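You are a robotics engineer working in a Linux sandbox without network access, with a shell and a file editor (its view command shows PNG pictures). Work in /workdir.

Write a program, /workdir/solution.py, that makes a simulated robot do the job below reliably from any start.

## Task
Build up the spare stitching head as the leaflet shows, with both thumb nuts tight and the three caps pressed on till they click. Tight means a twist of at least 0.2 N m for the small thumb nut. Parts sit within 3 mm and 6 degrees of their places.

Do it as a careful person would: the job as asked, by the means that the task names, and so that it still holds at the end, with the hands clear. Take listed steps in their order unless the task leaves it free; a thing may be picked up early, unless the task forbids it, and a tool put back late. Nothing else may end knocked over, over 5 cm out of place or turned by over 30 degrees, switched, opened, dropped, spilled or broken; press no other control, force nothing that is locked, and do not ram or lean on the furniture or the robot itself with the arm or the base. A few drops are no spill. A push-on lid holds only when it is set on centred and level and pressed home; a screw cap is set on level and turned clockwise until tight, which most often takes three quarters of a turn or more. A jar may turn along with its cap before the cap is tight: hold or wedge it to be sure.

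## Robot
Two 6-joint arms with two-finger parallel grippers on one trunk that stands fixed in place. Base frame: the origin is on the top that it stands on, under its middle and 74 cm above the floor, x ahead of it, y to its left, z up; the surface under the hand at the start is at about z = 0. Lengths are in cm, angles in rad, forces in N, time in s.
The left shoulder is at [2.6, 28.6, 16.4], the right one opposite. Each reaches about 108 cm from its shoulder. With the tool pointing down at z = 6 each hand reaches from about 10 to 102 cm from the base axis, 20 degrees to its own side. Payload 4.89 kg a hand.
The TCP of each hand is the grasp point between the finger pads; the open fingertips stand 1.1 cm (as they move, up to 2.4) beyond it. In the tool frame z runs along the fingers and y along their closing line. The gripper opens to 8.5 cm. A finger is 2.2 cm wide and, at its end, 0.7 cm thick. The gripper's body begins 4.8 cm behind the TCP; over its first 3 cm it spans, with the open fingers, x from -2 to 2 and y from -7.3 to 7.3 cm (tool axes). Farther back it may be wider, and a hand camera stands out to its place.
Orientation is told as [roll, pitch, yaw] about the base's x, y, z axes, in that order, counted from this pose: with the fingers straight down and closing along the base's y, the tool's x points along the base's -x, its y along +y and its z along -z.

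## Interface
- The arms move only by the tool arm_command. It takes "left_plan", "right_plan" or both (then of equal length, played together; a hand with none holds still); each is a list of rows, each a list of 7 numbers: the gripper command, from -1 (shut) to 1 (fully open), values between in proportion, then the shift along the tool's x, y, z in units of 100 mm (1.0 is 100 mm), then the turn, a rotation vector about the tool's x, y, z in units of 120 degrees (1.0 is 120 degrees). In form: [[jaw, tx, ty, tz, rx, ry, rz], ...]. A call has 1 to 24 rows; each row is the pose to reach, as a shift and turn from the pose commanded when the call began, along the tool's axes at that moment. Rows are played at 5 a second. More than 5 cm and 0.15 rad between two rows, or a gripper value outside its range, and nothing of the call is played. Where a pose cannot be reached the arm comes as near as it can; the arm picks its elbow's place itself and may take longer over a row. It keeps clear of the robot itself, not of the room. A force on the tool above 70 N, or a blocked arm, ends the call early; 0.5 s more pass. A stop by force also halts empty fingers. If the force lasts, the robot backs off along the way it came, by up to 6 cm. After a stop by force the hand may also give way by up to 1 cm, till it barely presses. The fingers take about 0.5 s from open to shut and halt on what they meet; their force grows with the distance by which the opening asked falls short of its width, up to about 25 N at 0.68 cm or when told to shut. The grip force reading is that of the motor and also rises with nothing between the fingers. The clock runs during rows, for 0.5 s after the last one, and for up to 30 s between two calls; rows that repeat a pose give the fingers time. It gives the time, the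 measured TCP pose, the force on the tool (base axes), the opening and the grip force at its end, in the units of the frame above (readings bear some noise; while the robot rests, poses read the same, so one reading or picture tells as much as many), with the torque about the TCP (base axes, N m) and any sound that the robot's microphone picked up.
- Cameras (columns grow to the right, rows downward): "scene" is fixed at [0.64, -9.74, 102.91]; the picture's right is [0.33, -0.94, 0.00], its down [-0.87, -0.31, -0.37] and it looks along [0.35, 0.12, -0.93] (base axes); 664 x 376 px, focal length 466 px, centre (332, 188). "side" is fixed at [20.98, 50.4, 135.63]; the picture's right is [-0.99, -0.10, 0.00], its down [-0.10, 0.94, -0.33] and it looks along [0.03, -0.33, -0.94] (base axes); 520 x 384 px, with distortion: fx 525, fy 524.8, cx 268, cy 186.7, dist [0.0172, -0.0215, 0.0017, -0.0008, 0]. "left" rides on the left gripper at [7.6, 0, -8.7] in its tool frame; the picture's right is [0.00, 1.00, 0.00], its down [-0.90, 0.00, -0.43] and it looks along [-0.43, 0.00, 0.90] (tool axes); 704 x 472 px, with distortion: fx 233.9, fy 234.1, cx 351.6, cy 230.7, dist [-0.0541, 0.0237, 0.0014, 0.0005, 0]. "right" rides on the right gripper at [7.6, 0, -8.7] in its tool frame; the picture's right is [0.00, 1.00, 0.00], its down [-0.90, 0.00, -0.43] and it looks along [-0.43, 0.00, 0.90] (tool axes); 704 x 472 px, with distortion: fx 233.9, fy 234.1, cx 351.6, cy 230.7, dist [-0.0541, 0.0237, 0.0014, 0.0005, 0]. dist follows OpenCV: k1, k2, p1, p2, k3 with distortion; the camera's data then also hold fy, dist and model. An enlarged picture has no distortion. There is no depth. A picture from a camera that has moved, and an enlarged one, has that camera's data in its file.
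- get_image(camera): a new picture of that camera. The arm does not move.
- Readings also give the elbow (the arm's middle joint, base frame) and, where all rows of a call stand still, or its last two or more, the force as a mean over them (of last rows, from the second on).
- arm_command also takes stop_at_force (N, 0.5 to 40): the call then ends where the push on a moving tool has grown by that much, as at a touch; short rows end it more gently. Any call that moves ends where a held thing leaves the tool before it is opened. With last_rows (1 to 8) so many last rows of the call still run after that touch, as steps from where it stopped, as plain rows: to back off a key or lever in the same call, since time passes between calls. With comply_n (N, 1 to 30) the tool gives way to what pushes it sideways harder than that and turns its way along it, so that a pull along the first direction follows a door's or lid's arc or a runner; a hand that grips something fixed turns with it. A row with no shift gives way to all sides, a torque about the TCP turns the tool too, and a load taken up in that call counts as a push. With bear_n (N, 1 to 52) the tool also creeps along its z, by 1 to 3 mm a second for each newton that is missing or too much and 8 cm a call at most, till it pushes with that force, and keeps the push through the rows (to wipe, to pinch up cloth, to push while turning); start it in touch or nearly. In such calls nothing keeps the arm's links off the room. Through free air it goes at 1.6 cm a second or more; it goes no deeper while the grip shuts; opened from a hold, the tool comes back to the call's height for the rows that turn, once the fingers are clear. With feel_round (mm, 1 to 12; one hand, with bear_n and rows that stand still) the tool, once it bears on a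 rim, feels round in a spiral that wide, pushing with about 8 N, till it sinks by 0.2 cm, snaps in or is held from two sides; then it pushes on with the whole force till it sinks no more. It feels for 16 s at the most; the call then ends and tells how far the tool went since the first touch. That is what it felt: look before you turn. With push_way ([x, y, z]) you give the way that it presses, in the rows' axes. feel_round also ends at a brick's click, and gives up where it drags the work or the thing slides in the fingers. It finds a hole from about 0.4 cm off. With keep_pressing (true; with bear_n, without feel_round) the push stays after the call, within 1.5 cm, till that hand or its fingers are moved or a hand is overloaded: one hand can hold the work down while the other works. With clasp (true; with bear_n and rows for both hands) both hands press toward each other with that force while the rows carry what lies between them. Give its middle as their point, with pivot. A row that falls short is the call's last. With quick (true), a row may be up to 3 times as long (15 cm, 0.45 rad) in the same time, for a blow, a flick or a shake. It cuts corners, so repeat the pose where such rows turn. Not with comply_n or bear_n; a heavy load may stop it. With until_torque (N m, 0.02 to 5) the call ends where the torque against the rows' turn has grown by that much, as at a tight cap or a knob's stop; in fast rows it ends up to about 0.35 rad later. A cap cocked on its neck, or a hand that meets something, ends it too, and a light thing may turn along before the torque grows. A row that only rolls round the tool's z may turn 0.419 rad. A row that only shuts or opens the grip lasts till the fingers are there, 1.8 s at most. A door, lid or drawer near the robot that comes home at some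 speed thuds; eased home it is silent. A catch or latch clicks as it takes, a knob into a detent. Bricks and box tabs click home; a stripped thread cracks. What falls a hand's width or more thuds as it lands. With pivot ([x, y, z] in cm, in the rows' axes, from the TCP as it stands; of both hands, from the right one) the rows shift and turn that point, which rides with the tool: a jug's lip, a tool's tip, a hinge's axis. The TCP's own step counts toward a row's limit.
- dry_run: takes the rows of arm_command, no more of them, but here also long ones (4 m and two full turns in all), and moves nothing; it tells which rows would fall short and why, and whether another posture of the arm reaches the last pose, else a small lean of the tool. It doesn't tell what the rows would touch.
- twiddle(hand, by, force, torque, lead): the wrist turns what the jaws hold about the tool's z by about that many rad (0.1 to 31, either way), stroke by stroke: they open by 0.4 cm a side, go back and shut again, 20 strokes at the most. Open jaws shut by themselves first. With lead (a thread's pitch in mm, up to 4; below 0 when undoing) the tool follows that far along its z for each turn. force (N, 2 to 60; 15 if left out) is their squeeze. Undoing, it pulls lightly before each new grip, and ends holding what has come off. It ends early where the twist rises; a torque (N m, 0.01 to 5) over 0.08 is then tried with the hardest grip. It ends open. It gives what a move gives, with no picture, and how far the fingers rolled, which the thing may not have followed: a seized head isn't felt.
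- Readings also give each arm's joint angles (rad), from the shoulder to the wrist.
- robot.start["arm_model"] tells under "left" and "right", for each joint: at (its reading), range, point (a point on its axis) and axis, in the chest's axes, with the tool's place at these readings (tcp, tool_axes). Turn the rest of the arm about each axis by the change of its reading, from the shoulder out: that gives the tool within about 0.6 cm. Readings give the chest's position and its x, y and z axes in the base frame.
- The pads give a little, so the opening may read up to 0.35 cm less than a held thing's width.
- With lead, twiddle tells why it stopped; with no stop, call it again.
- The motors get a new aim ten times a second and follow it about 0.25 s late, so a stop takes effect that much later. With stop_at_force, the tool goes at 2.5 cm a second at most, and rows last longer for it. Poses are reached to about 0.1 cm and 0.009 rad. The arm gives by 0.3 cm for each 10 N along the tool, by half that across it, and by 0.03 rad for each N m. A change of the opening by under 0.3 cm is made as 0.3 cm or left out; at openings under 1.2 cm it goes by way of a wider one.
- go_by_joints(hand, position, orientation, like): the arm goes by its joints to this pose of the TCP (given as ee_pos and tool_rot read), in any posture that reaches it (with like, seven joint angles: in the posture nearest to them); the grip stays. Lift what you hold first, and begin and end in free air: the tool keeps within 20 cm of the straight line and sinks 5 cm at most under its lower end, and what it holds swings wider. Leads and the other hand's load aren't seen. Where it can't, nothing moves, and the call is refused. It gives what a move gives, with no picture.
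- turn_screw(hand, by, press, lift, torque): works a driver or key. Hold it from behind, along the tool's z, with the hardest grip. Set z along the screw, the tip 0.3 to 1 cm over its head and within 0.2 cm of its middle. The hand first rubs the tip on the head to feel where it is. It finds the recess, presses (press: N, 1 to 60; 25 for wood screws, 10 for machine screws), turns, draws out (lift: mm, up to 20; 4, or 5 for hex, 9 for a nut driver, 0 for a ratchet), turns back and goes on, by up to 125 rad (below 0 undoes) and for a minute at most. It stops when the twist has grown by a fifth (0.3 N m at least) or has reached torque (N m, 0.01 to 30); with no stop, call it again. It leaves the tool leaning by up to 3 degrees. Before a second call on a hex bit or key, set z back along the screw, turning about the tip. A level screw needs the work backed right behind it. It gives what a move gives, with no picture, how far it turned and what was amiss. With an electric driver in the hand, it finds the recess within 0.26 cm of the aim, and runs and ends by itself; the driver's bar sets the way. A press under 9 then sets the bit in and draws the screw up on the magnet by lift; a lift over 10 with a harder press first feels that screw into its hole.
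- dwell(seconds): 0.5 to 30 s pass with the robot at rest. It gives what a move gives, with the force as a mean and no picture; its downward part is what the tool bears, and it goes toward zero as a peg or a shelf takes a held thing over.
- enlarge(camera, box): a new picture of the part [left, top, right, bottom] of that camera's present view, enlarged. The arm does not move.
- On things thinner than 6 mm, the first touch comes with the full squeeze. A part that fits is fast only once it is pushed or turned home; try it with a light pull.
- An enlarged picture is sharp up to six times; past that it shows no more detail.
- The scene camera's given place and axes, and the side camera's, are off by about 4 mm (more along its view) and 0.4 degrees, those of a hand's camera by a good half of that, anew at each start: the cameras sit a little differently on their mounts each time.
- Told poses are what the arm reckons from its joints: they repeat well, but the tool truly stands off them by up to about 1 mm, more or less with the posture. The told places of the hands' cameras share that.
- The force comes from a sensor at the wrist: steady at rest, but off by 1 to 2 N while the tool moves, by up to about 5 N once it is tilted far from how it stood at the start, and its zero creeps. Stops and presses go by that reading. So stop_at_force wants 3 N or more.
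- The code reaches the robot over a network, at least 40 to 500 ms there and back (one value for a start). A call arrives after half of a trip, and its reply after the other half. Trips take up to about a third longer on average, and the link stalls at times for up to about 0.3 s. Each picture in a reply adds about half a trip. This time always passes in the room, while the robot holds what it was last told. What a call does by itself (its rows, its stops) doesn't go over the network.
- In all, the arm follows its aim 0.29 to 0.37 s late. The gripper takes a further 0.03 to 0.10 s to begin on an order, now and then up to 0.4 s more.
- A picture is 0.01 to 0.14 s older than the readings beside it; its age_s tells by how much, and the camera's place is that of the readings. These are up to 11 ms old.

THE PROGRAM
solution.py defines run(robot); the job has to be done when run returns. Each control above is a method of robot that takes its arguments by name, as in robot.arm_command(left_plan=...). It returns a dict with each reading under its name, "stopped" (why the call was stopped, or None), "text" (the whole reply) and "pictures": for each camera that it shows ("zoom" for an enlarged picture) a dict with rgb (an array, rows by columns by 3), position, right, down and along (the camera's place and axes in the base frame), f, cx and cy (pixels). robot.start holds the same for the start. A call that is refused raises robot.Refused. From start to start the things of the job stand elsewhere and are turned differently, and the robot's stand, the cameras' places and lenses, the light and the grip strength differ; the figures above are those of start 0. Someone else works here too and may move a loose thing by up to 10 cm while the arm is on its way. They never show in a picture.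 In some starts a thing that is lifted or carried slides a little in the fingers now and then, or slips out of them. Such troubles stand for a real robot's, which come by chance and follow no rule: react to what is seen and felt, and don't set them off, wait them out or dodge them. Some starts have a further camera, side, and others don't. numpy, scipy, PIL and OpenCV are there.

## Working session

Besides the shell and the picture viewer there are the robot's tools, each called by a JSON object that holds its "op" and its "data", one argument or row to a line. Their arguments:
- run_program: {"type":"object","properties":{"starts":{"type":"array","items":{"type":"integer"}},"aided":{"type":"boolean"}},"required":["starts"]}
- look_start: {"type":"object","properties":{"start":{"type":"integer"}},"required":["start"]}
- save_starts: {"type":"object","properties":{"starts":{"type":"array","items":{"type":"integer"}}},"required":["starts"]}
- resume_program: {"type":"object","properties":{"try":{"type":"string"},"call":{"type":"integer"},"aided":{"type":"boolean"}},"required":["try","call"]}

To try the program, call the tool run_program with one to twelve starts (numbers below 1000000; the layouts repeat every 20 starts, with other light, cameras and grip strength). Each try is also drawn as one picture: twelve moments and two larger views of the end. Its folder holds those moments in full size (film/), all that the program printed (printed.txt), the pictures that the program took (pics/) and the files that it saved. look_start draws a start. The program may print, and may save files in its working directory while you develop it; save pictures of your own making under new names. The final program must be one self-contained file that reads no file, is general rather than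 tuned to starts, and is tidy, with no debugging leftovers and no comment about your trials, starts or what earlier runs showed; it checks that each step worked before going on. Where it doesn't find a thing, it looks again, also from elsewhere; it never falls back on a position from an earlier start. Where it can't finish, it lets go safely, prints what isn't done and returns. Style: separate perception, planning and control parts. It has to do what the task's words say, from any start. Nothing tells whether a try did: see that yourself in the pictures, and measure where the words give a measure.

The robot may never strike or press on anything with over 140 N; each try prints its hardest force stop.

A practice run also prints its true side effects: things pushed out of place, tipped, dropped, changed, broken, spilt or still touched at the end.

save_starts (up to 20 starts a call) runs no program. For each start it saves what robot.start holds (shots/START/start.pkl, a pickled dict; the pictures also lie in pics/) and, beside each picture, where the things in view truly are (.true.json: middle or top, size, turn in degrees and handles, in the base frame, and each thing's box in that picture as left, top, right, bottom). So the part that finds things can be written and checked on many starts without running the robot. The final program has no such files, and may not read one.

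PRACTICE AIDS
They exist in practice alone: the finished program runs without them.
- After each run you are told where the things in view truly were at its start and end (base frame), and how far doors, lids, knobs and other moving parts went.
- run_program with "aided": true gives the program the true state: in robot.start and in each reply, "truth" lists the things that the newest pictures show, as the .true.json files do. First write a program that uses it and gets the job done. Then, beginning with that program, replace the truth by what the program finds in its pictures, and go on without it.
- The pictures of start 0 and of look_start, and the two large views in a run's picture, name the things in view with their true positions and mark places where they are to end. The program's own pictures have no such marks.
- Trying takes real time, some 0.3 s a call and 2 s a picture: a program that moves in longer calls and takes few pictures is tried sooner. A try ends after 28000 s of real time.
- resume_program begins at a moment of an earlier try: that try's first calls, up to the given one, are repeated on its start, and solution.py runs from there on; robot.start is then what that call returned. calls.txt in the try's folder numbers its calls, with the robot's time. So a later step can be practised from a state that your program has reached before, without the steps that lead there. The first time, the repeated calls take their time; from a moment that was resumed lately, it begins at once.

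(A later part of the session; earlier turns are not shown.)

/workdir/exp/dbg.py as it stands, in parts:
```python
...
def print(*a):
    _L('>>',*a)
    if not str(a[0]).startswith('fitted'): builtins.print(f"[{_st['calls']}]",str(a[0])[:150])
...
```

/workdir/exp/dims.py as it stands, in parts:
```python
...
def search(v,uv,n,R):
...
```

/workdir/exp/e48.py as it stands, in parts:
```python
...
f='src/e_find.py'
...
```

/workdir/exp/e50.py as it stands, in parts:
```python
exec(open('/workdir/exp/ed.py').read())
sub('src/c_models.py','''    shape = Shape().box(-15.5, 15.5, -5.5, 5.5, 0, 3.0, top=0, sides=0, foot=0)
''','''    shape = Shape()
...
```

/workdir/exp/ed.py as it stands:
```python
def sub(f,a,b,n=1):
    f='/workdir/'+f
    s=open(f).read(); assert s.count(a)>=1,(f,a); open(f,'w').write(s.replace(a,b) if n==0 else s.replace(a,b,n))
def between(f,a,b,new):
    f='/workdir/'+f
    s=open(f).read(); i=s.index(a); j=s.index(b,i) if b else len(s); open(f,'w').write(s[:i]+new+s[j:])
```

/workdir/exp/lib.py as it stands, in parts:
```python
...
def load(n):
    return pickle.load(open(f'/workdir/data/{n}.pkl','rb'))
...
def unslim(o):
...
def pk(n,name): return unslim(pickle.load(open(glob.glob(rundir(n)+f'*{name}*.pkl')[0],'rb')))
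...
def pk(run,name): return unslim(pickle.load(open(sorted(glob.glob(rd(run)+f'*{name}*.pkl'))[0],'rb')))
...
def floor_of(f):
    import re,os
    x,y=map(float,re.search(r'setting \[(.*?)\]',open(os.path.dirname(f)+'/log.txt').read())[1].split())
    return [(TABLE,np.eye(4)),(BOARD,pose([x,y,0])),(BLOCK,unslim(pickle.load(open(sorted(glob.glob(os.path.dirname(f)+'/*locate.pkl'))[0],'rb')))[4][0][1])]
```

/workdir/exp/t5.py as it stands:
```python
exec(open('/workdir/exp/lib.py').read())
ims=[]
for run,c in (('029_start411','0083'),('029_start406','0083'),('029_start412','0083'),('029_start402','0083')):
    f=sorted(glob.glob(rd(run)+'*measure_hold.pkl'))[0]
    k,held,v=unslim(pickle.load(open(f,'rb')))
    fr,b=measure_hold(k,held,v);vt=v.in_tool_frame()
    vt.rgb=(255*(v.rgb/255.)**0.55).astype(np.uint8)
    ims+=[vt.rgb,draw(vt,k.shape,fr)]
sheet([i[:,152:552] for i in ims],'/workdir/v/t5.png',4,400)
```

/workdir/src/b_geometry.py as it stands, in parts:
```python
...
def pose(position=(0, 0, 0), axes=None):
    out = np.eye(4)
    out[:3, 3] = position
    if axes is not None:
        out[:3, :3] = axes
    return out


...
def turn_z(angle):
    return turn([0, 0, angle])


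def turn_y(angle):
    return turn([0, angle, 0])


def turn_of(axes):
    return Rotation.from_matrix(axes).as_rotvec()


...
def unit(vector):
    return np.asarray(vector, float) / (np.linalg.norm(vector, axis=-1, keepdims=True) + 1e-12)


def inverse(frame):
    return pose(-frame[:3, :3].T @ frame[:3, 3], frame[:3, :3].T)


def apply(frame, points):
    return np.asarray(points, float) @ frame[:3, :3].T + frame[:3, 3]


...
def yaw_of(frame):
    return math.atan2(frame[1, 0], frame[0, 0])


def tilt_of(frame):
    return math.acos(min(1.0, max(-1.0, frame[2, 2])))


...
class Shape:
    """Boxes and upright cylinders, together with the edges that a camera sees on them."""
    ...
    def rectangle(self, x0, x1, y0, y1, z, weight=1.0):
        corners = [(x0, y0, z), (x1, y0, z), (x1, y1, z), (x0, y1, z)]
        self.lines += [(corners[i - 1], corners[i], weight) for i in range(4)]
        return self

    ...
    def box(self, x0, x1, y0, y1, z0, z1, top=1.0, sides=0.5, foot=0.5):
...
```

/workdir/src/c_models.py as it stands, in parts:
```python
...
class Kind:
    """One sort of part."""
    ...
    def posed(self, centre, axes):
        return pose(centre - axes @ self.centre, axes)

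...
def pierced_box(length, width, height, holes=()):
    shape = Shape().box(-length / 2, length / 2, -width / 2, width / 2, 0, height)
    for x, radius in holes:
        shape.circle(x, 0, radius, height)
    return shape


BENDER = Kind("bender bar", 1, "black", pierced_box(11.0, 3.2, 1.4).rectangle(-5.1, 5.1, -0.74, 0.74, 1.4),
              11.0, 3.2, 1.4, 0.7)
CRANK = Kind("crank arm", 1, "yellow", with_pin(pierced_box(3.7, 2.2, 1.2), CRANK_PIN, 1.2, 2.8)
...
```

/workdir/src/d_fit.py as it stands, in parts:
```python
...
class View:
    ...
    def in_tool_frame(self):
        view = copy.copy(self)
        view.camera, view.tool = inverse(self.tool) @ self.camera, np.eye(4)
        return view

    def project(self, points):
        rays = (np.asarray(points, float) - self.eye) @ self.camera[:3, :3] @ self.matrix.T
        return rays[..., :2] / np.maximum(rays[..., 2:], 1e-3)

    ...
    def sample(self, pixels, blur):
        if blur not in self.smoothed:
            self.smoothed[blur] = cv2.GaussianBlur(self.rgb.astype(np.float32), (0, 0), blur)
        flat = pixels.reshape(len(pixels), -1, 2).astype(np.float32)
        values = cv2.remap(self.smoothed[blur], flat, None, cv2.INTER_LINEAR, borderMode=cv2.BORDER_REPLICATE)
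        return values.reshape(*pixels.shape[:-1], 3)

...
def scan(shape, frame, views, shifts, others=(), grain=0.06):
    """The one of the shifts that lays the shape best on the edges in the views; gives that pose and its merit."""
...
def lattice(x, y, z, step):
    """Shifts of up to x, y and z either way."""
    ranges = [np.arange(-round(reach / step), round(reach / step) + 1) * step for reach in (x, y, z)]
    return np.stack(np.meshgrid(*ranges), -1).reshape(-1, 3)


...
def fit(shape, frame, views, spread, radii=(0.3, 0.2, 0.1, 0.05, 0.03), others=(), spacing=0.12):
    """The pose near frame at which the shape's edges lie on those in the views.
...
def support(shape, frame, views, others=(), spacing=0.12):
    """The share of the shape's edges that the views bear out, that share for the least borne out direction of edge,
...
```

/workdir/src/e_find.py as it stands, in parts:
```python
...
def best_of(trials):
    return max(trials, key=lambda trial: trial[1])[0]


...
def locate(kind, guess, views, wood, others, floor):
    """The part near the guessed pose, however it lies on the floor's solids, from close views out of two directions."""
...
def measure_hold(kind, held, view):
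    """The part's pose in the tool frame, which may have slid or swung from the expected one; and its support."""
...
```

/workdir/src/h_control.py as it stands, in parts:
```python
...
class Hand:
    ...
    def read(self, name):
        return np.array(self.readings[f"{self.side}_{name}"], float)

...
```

View /workdir/v/t6.png

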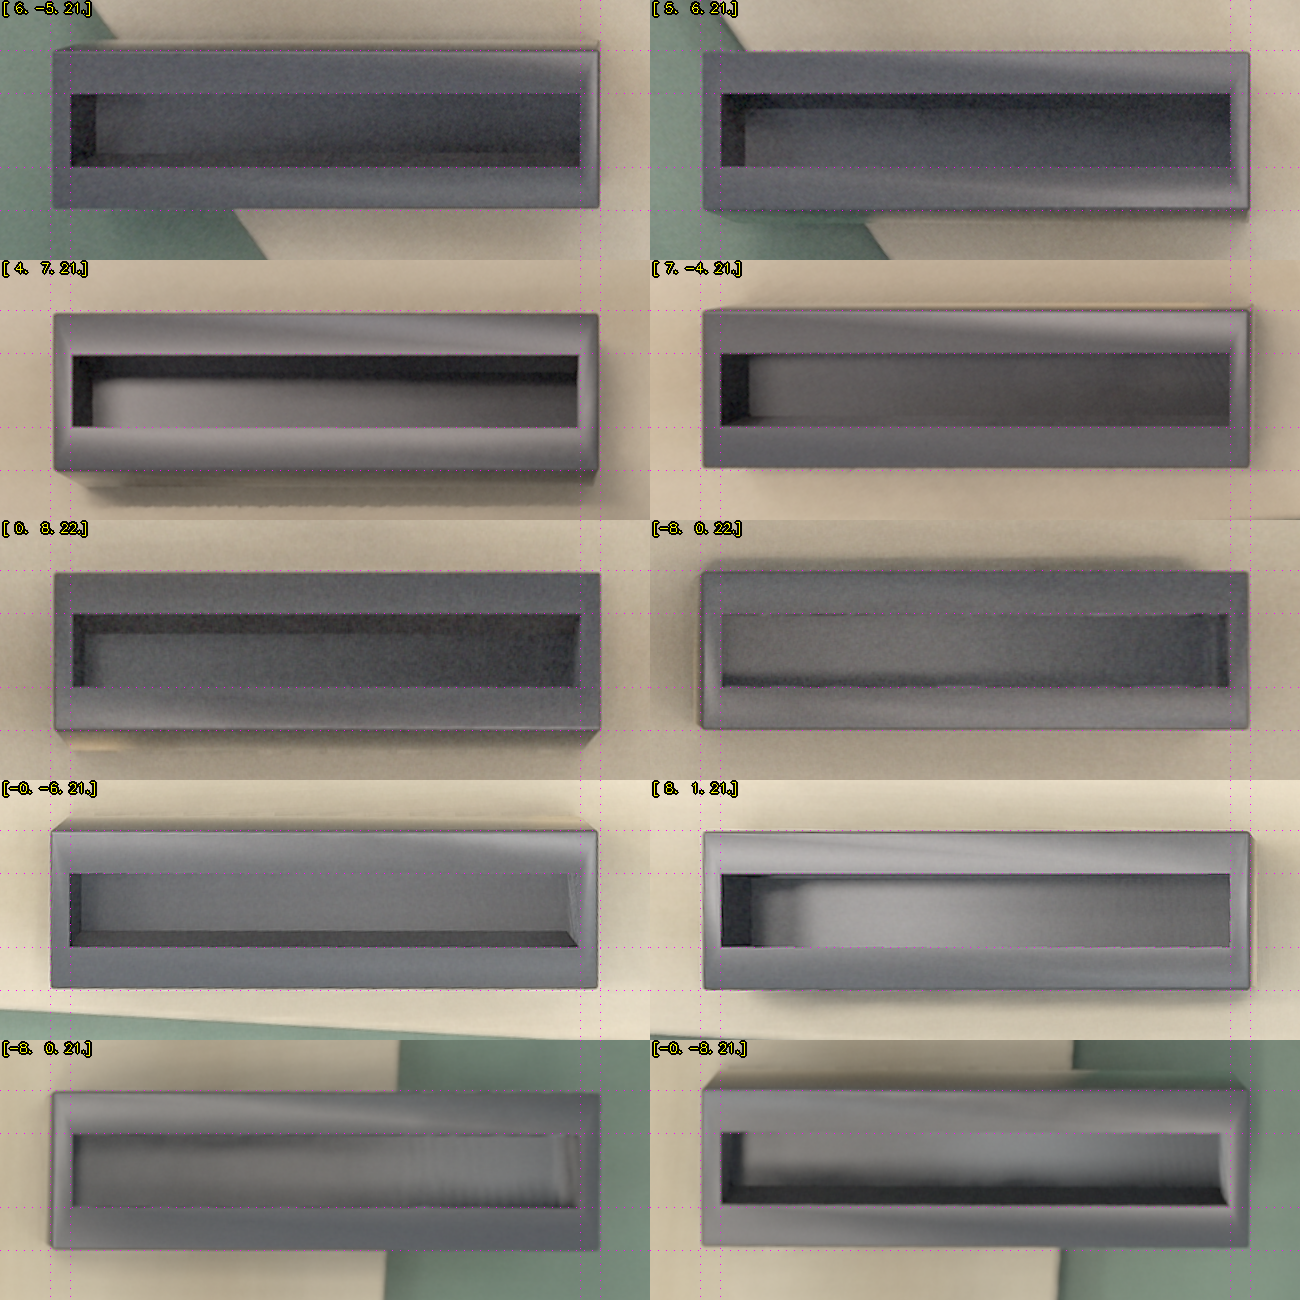

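```bash
cd /workdir && cat > exp/t7.py <<'E'
exec(open('/workdir/exp/lib.py').read())
from multiprocessing import Pool
cv2.setNumThreads(0)
def one(f):
    a=unslim(pickle.load(open(f,'rb')))
    if a[0] is not BENDER: return None
    r=locate(*a[:5],floor_of(f))
    if abs(r.frame[2,3]-1.2)>0.15 or tilt_of(r.frame)>0.1: return None
    top=Shape().box(-5.47,5.47,-1.57,1.57,0,1.4,sides=0,foot=0).rectangle(-5.08,5.08,-.73,.73,1.4)
    fr=fit(top,pose([*r.frame[:2,3],1.2],turn_z(yaw_of(r.frame))),a[2],[.3,.3,1e-3,1e-4,1e-4,.1],(.1,.07,.04))
    free=fit(top,fr,a[2],[.3,.3,.3,.3,.3,.3],(.1,.07,.04,.03))
    out={}
    for v in a[2]:
        e=apply(inverse(fr),v.eye)
        for name,axis,val,z,half in (('X',0,5.47,1.4,1.2),('Y',1,1.57,1.4,4.5),('gx',0,5.08,1.4,.5),('gy',1,.73,1.4,4.5)):
            for s in(1,-1):
                t=np.linspace(-half,half,25);off=np.arange(-.15,.151,.005)
                P=np.zeros((25,len(off),3));P[...,axis]=s*(val+off);P[...,1-axis]=t[:,None];P[...,2]=z
                prof=np.log(v.sample(v.project(apply(fr,P)),0.5)+20).mean(0)
                g=np.linalg.norm(prof[4:]-prof[:-4],axis=1)
                out.setdefault((name,'near' if s*e[axis]>val else 'far'),[]).append((val+off[2:-2][g.argmax()],g.max()))
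        # groove floor depth
        for axis,val,half in((0,5.08,.5),(1,.73,3.5)):
            if abs(e[axis])>3:
                s=-np.sign(e[axis]);t=np.linspace(-half,half,25);zz=np.arange(0,1.15,.01)
                P=np.zeros((25,len(zz),3));P[...,axis]=s*val;P[...,1-axis]=t[:,None];P[...,2]=zz
                prof=np.log(v.sample(v.project(apply(fr,P)),0.5)+20).mean(0);g=np.linalg.norm(prof[8:]-prof[:-8],axis=1)
                out.setdefault(('floor',axis),[]).append((zz[4:-4][g.argmax()],g.max()))
    return out,np.degrees(np.arcsin(free[2,:2])),free[2,3],f
F=sorted(glob.glob('/workdir/runs/0[12][1489]_*/00[6-9]?_locate.pkl'))
with Pool(2) as p: R=list(filter(None,p.map(one,F,1)))
A={}
for r in R:
    for k,v in r[0].items(): A.setdefault(k,[]).extend(v)
for k in sorted(A,key=str):
    a=np.array(A[k]);print(k,len(a),np.percentile(a[:,0],[10,25,50,75,90]).round(3).tolist(),np.median(a[:,1]).round(2))
print(np.array([r[1] for r in R]).T);print(np.array([r[2] for r in R]))
E
OMP_NUM_THREADS=1 timeout 500 python3 exp/t7.py
```

```text
('X', 'far') 115 [5.45, 5.465, 5.47, 5.475, 5.485] 0.35
('X', 'near') 37 [5.435, 5.45, 5.465, 5.485, 5.507] 0.36
('Y', 'far') 90 [1.555, 1.56, 1.575, 1.585, 1.605] 0.33
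('Y', 'near') 62 [1.545, 1.555, 1.57, 1.575, 1.617] 0.23
('floor', 0) 59 [0.406, 0.485, 0.56, 0.83, 0.986] 0.21
('floor', 1) 59 [0.408, 0.43, 0.45, 0.475, 0.502] 0.18
('gx', 'far') 111 [4.99, 5.055, 5.08, 5.1, 5.17] 0.33
('gx', 'near') 41 [5.055, 5.065, 5.08, 5.1, 5.11] 0.35
('gy', 'far') 84 [0.705, 0.72, 0.73, 0.735, 0.744] 0.38
('gy', 'near') 68 [0.714, 0.72, 0.73, 0.735, 0.75] 0.12
[[ 0.03  0.01 -0.34  0.35 -0.02  0.28 -0.21  0.32 -0.14  0.13 -0.11 -0.1  -0.13  0.4   0.59 -0.08  0.07 -0.2   0.26  0.01  0.09 -0.12 -0.8  -0.23 -0.05  0.41 -0.4
  -0.01 -0.12  0.01  0.21  0.02  0.13  0.16 -0.02 -0.23 -0.44  0.06]
 [-0.37 -0.84  0.8  -0.46  0.4   0.33 -0.67 -0.29  0.79  0.42 -0.36 -0.78  0.24 -0.3  -0.57 -0.7  -0.72 -0.05  0.04  0.38  0.12  0.48 -0.54  0.47 -0.78 -0.94  0.28
  -0.13 -0.47 -0.24  1.08 -0.38  0.11  0.75  0.48  0.03  1.01  0.6 ]]
[1.2  1.22 1.19 1.2  1.11 1.15 1.26 1.22 1.15 1.23 1.26 1.23 1.19 1.21 1.22 1.2  1.23 1.32 1.16 1.21 1.2  1.15 1.14 1.19 1.17 1.21 1.25 1.13 1.23 1.21 1.28 1.2  1.24
 1.26 1.17 1.19 1.18 1.17]
```

```bash
cd /workdir && cat > exp/t8.py <<'E'
import glob,re
for d in sorted(glob.glob('/workdir/runs/0[12][1489]_*/log.txt')):
    kind=None;first=True
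    for l in open(d):
        m=re.search(r'locate (\w+ \w+) .*tilt (\d+)',l)
        if m: kind=m[1];tilt=m[2]
        if 'picked' in l: first=True;pk=re.sub(r'\s+',' ',l[17:]).strip()
        m=re.search(r'measure_hold \[(.*?)\] \[(.*?)\] ([\d.]+)',l)
        if m:
            s=[float(x) for x in m[1].split()];r=[float(x) for x in m[2].split()]
            if abs(r[1])>0.5 and kind in('bender bar','driver bar','drive link','face plate','crank arm'): print(d[14:26],l[1:5],kind,'t',tilt,'first' if first else 'later',s,r[1],m[3],pk[pk.index('held'):])
            first=False
E
python3 exp/t8.py; OMP_NUM_THREADS=1 python3 exp/t5.py
```

```text
018_start209  150 driver bar t 0 first [-0.01, -0.06, -0.1] 3.71 0.81 held [-0.03 0. 2.61]
021_start212   83 bender bar t 0 first [0.16, 0.04, 0.24] -3.69 0.68 held [0.04 0. 2.38]
021_start212   88 bender bar t 0 later [-0.01, -0.02, 0.05] 3.36 0.78 held [0.04 0. 2.38]
021_start217  124 crank arm t 0 first [-0.04, -0.06, 0.04] 1.9 0.81 held [-0. 0. 2.01]
021_start217  161 driver bar t 0 first [-0.06, 0.02, -0.05] 3.0 0.89 held [-0.04 -0. 2.61]
021_start219   83 bender bar t 0 first [0.2, 0.07, 0.17] -3.31 0.72 held [ 0.01 -0. 2.36]
021_start219   88 bender bar t 0 later [-0.05, -0.02, 0.15] 3.14 0.84 held [ 0.01 -0. 2.36]
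024_start310   90 bender bar t 3 later [0.11, -0.15, -0.07] -10.87 0.49 held [ 0.02 -0. 2.33]
024_start310   96 bender bar t 3 later [-0.13, 0.13, 0.25] 9.24 0.74 held [ 0.02 -0. 2.33]
024_start310  169 driver bar t 0 first [0.11, 0.11, 0.14] 3.47 0.82 held [-0.06 0. 2.61]
024_start311  117 crank arm t 0 first [-0.11, 0.06, 0.18] 1.88 0.72 held [0.01 0. 2.09]
029_start406   84 bender bar t 3 first [0.57, -0.04, 0.37] -2.96 0.64 held [ 0. -0. 2.37]
029_start411   83 bender bar t 3 first [-0.08, -0.12, -0.0] -3.54 0.76 held [0.05 0. 2.27]
029_start411  122 crank arm t 0 first [-0.01, 0.01, 0.0] 1.94 0.8 held [ 0. -0. 2.07]
029_start419   94 bender bar t 0 later [-0.12, 0.05, -0.01] -2.32 0.78 held [0.04 0. 2.35]
```

View /workdir/v/t5.png

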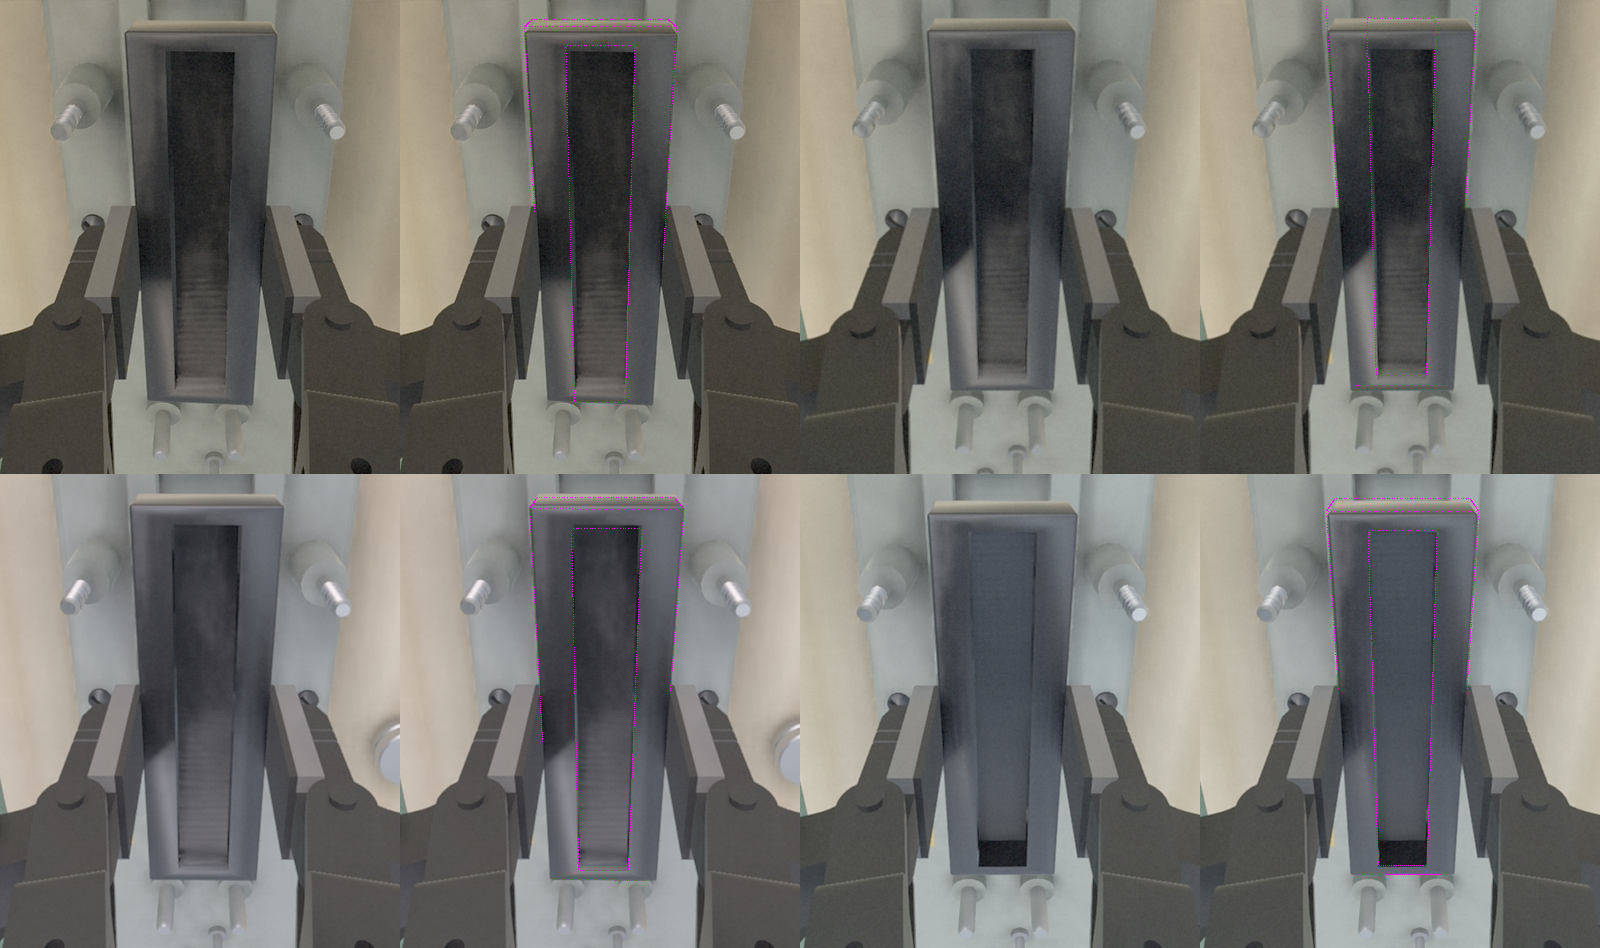

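```bash
cd /workdir && cp -r src /tmp/src_029 && cat > exp/t9.py <<'E'
exec(open('/workdir/exp/lib.py').read())
from multiprocessing import Pool
import re,os
cv2.setNumThreads(0)
def cands(kind,held,view):
    view, centre = view.in_tool_frame(), apply(held, kind.centre)
    sight = unit(centre - view.eye)
    shifts = lattice(1.2, 0.1, 0, 0.05) @ np.array([np.cross([0, 1, 0], sight), [0, 1, 0], sight])
    swings = sorted(np.arange(-8, 9) * 0.06, key=abs)
    trials = [scan(kind.shape, kind.posed(centre, turn_y(swing) @ held[:3, :3]), [view], shifts) for swing in swings]
    b = best_of([(frame, merit - 0.15 * abs(swing)) for (frame, merit), swing in zip(trials, swings)])
    out=[]
    for frame,sw in ((held,0.003),(trials[0][0],0.003),(b,0.1)):
        slid = 0.03 + math.dist(apply(frame, kind.centre), centre)
        frame = fit(kind.shape, frame, [view], [slid, 0.05, slid, 0.003, sw, 0.003], (0.1, 0.07, 0.05, 0.03), spacing=0.08)
        s=support(kind.shape, frame, [view])
        out.append((apply(frame,kind.centre)-centre,np.degrees(turn_of(frame[:3,:3]@held[:3,:3].T))[1],s[0],s[1]))
    return out
def one(f):
    k,held,v=unslim(pickle.load(open(f,'rb')))
    return f[14:-17],k.name,cands(k,held,v)
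F=sorted(glob.glob('/workdir/runs/0[12][1489]_*/*measure_hold.pkl'))
with Pool(2) as p: R=p.map(one,F,4)
pickle.dump(R,open('/tmp/holds.pkl','wb'))
print(len(R))
E
python3 - <<'E'
exec(open('/workdir/exp/ed.py').read())
sub('src/c_models.py','''BENDER = Kind("bender bar", 1, "black", pierced_box(11.0, 3.2, 1.4).rectangle(-5.1, 5.1, -0.74, 0.74, 1.4),
              11.0, 3.2, 1.4, 0.7)''','''BENDER = Kind("bender bar", 1, "black", Shape().box(-5.5, 5.5, -1.6, 1.6, 0, 1.4, top=0, sides=0.2, foot=0.1)
              .rectangle(-5.47, 5.47, -1.57, 1.57, 1.4).rectangle(-5.08, 5.08, -0.73, 0.73, 1.4), 11.0, 3.2, 1.4, 0.7)''')
E
time OMP_NUM_THREADS=1 timeout 560 python3 exp/t9.py
```

```text
873
real	0m42.736s
user	1m16.647s
sys	0m4.673s
```

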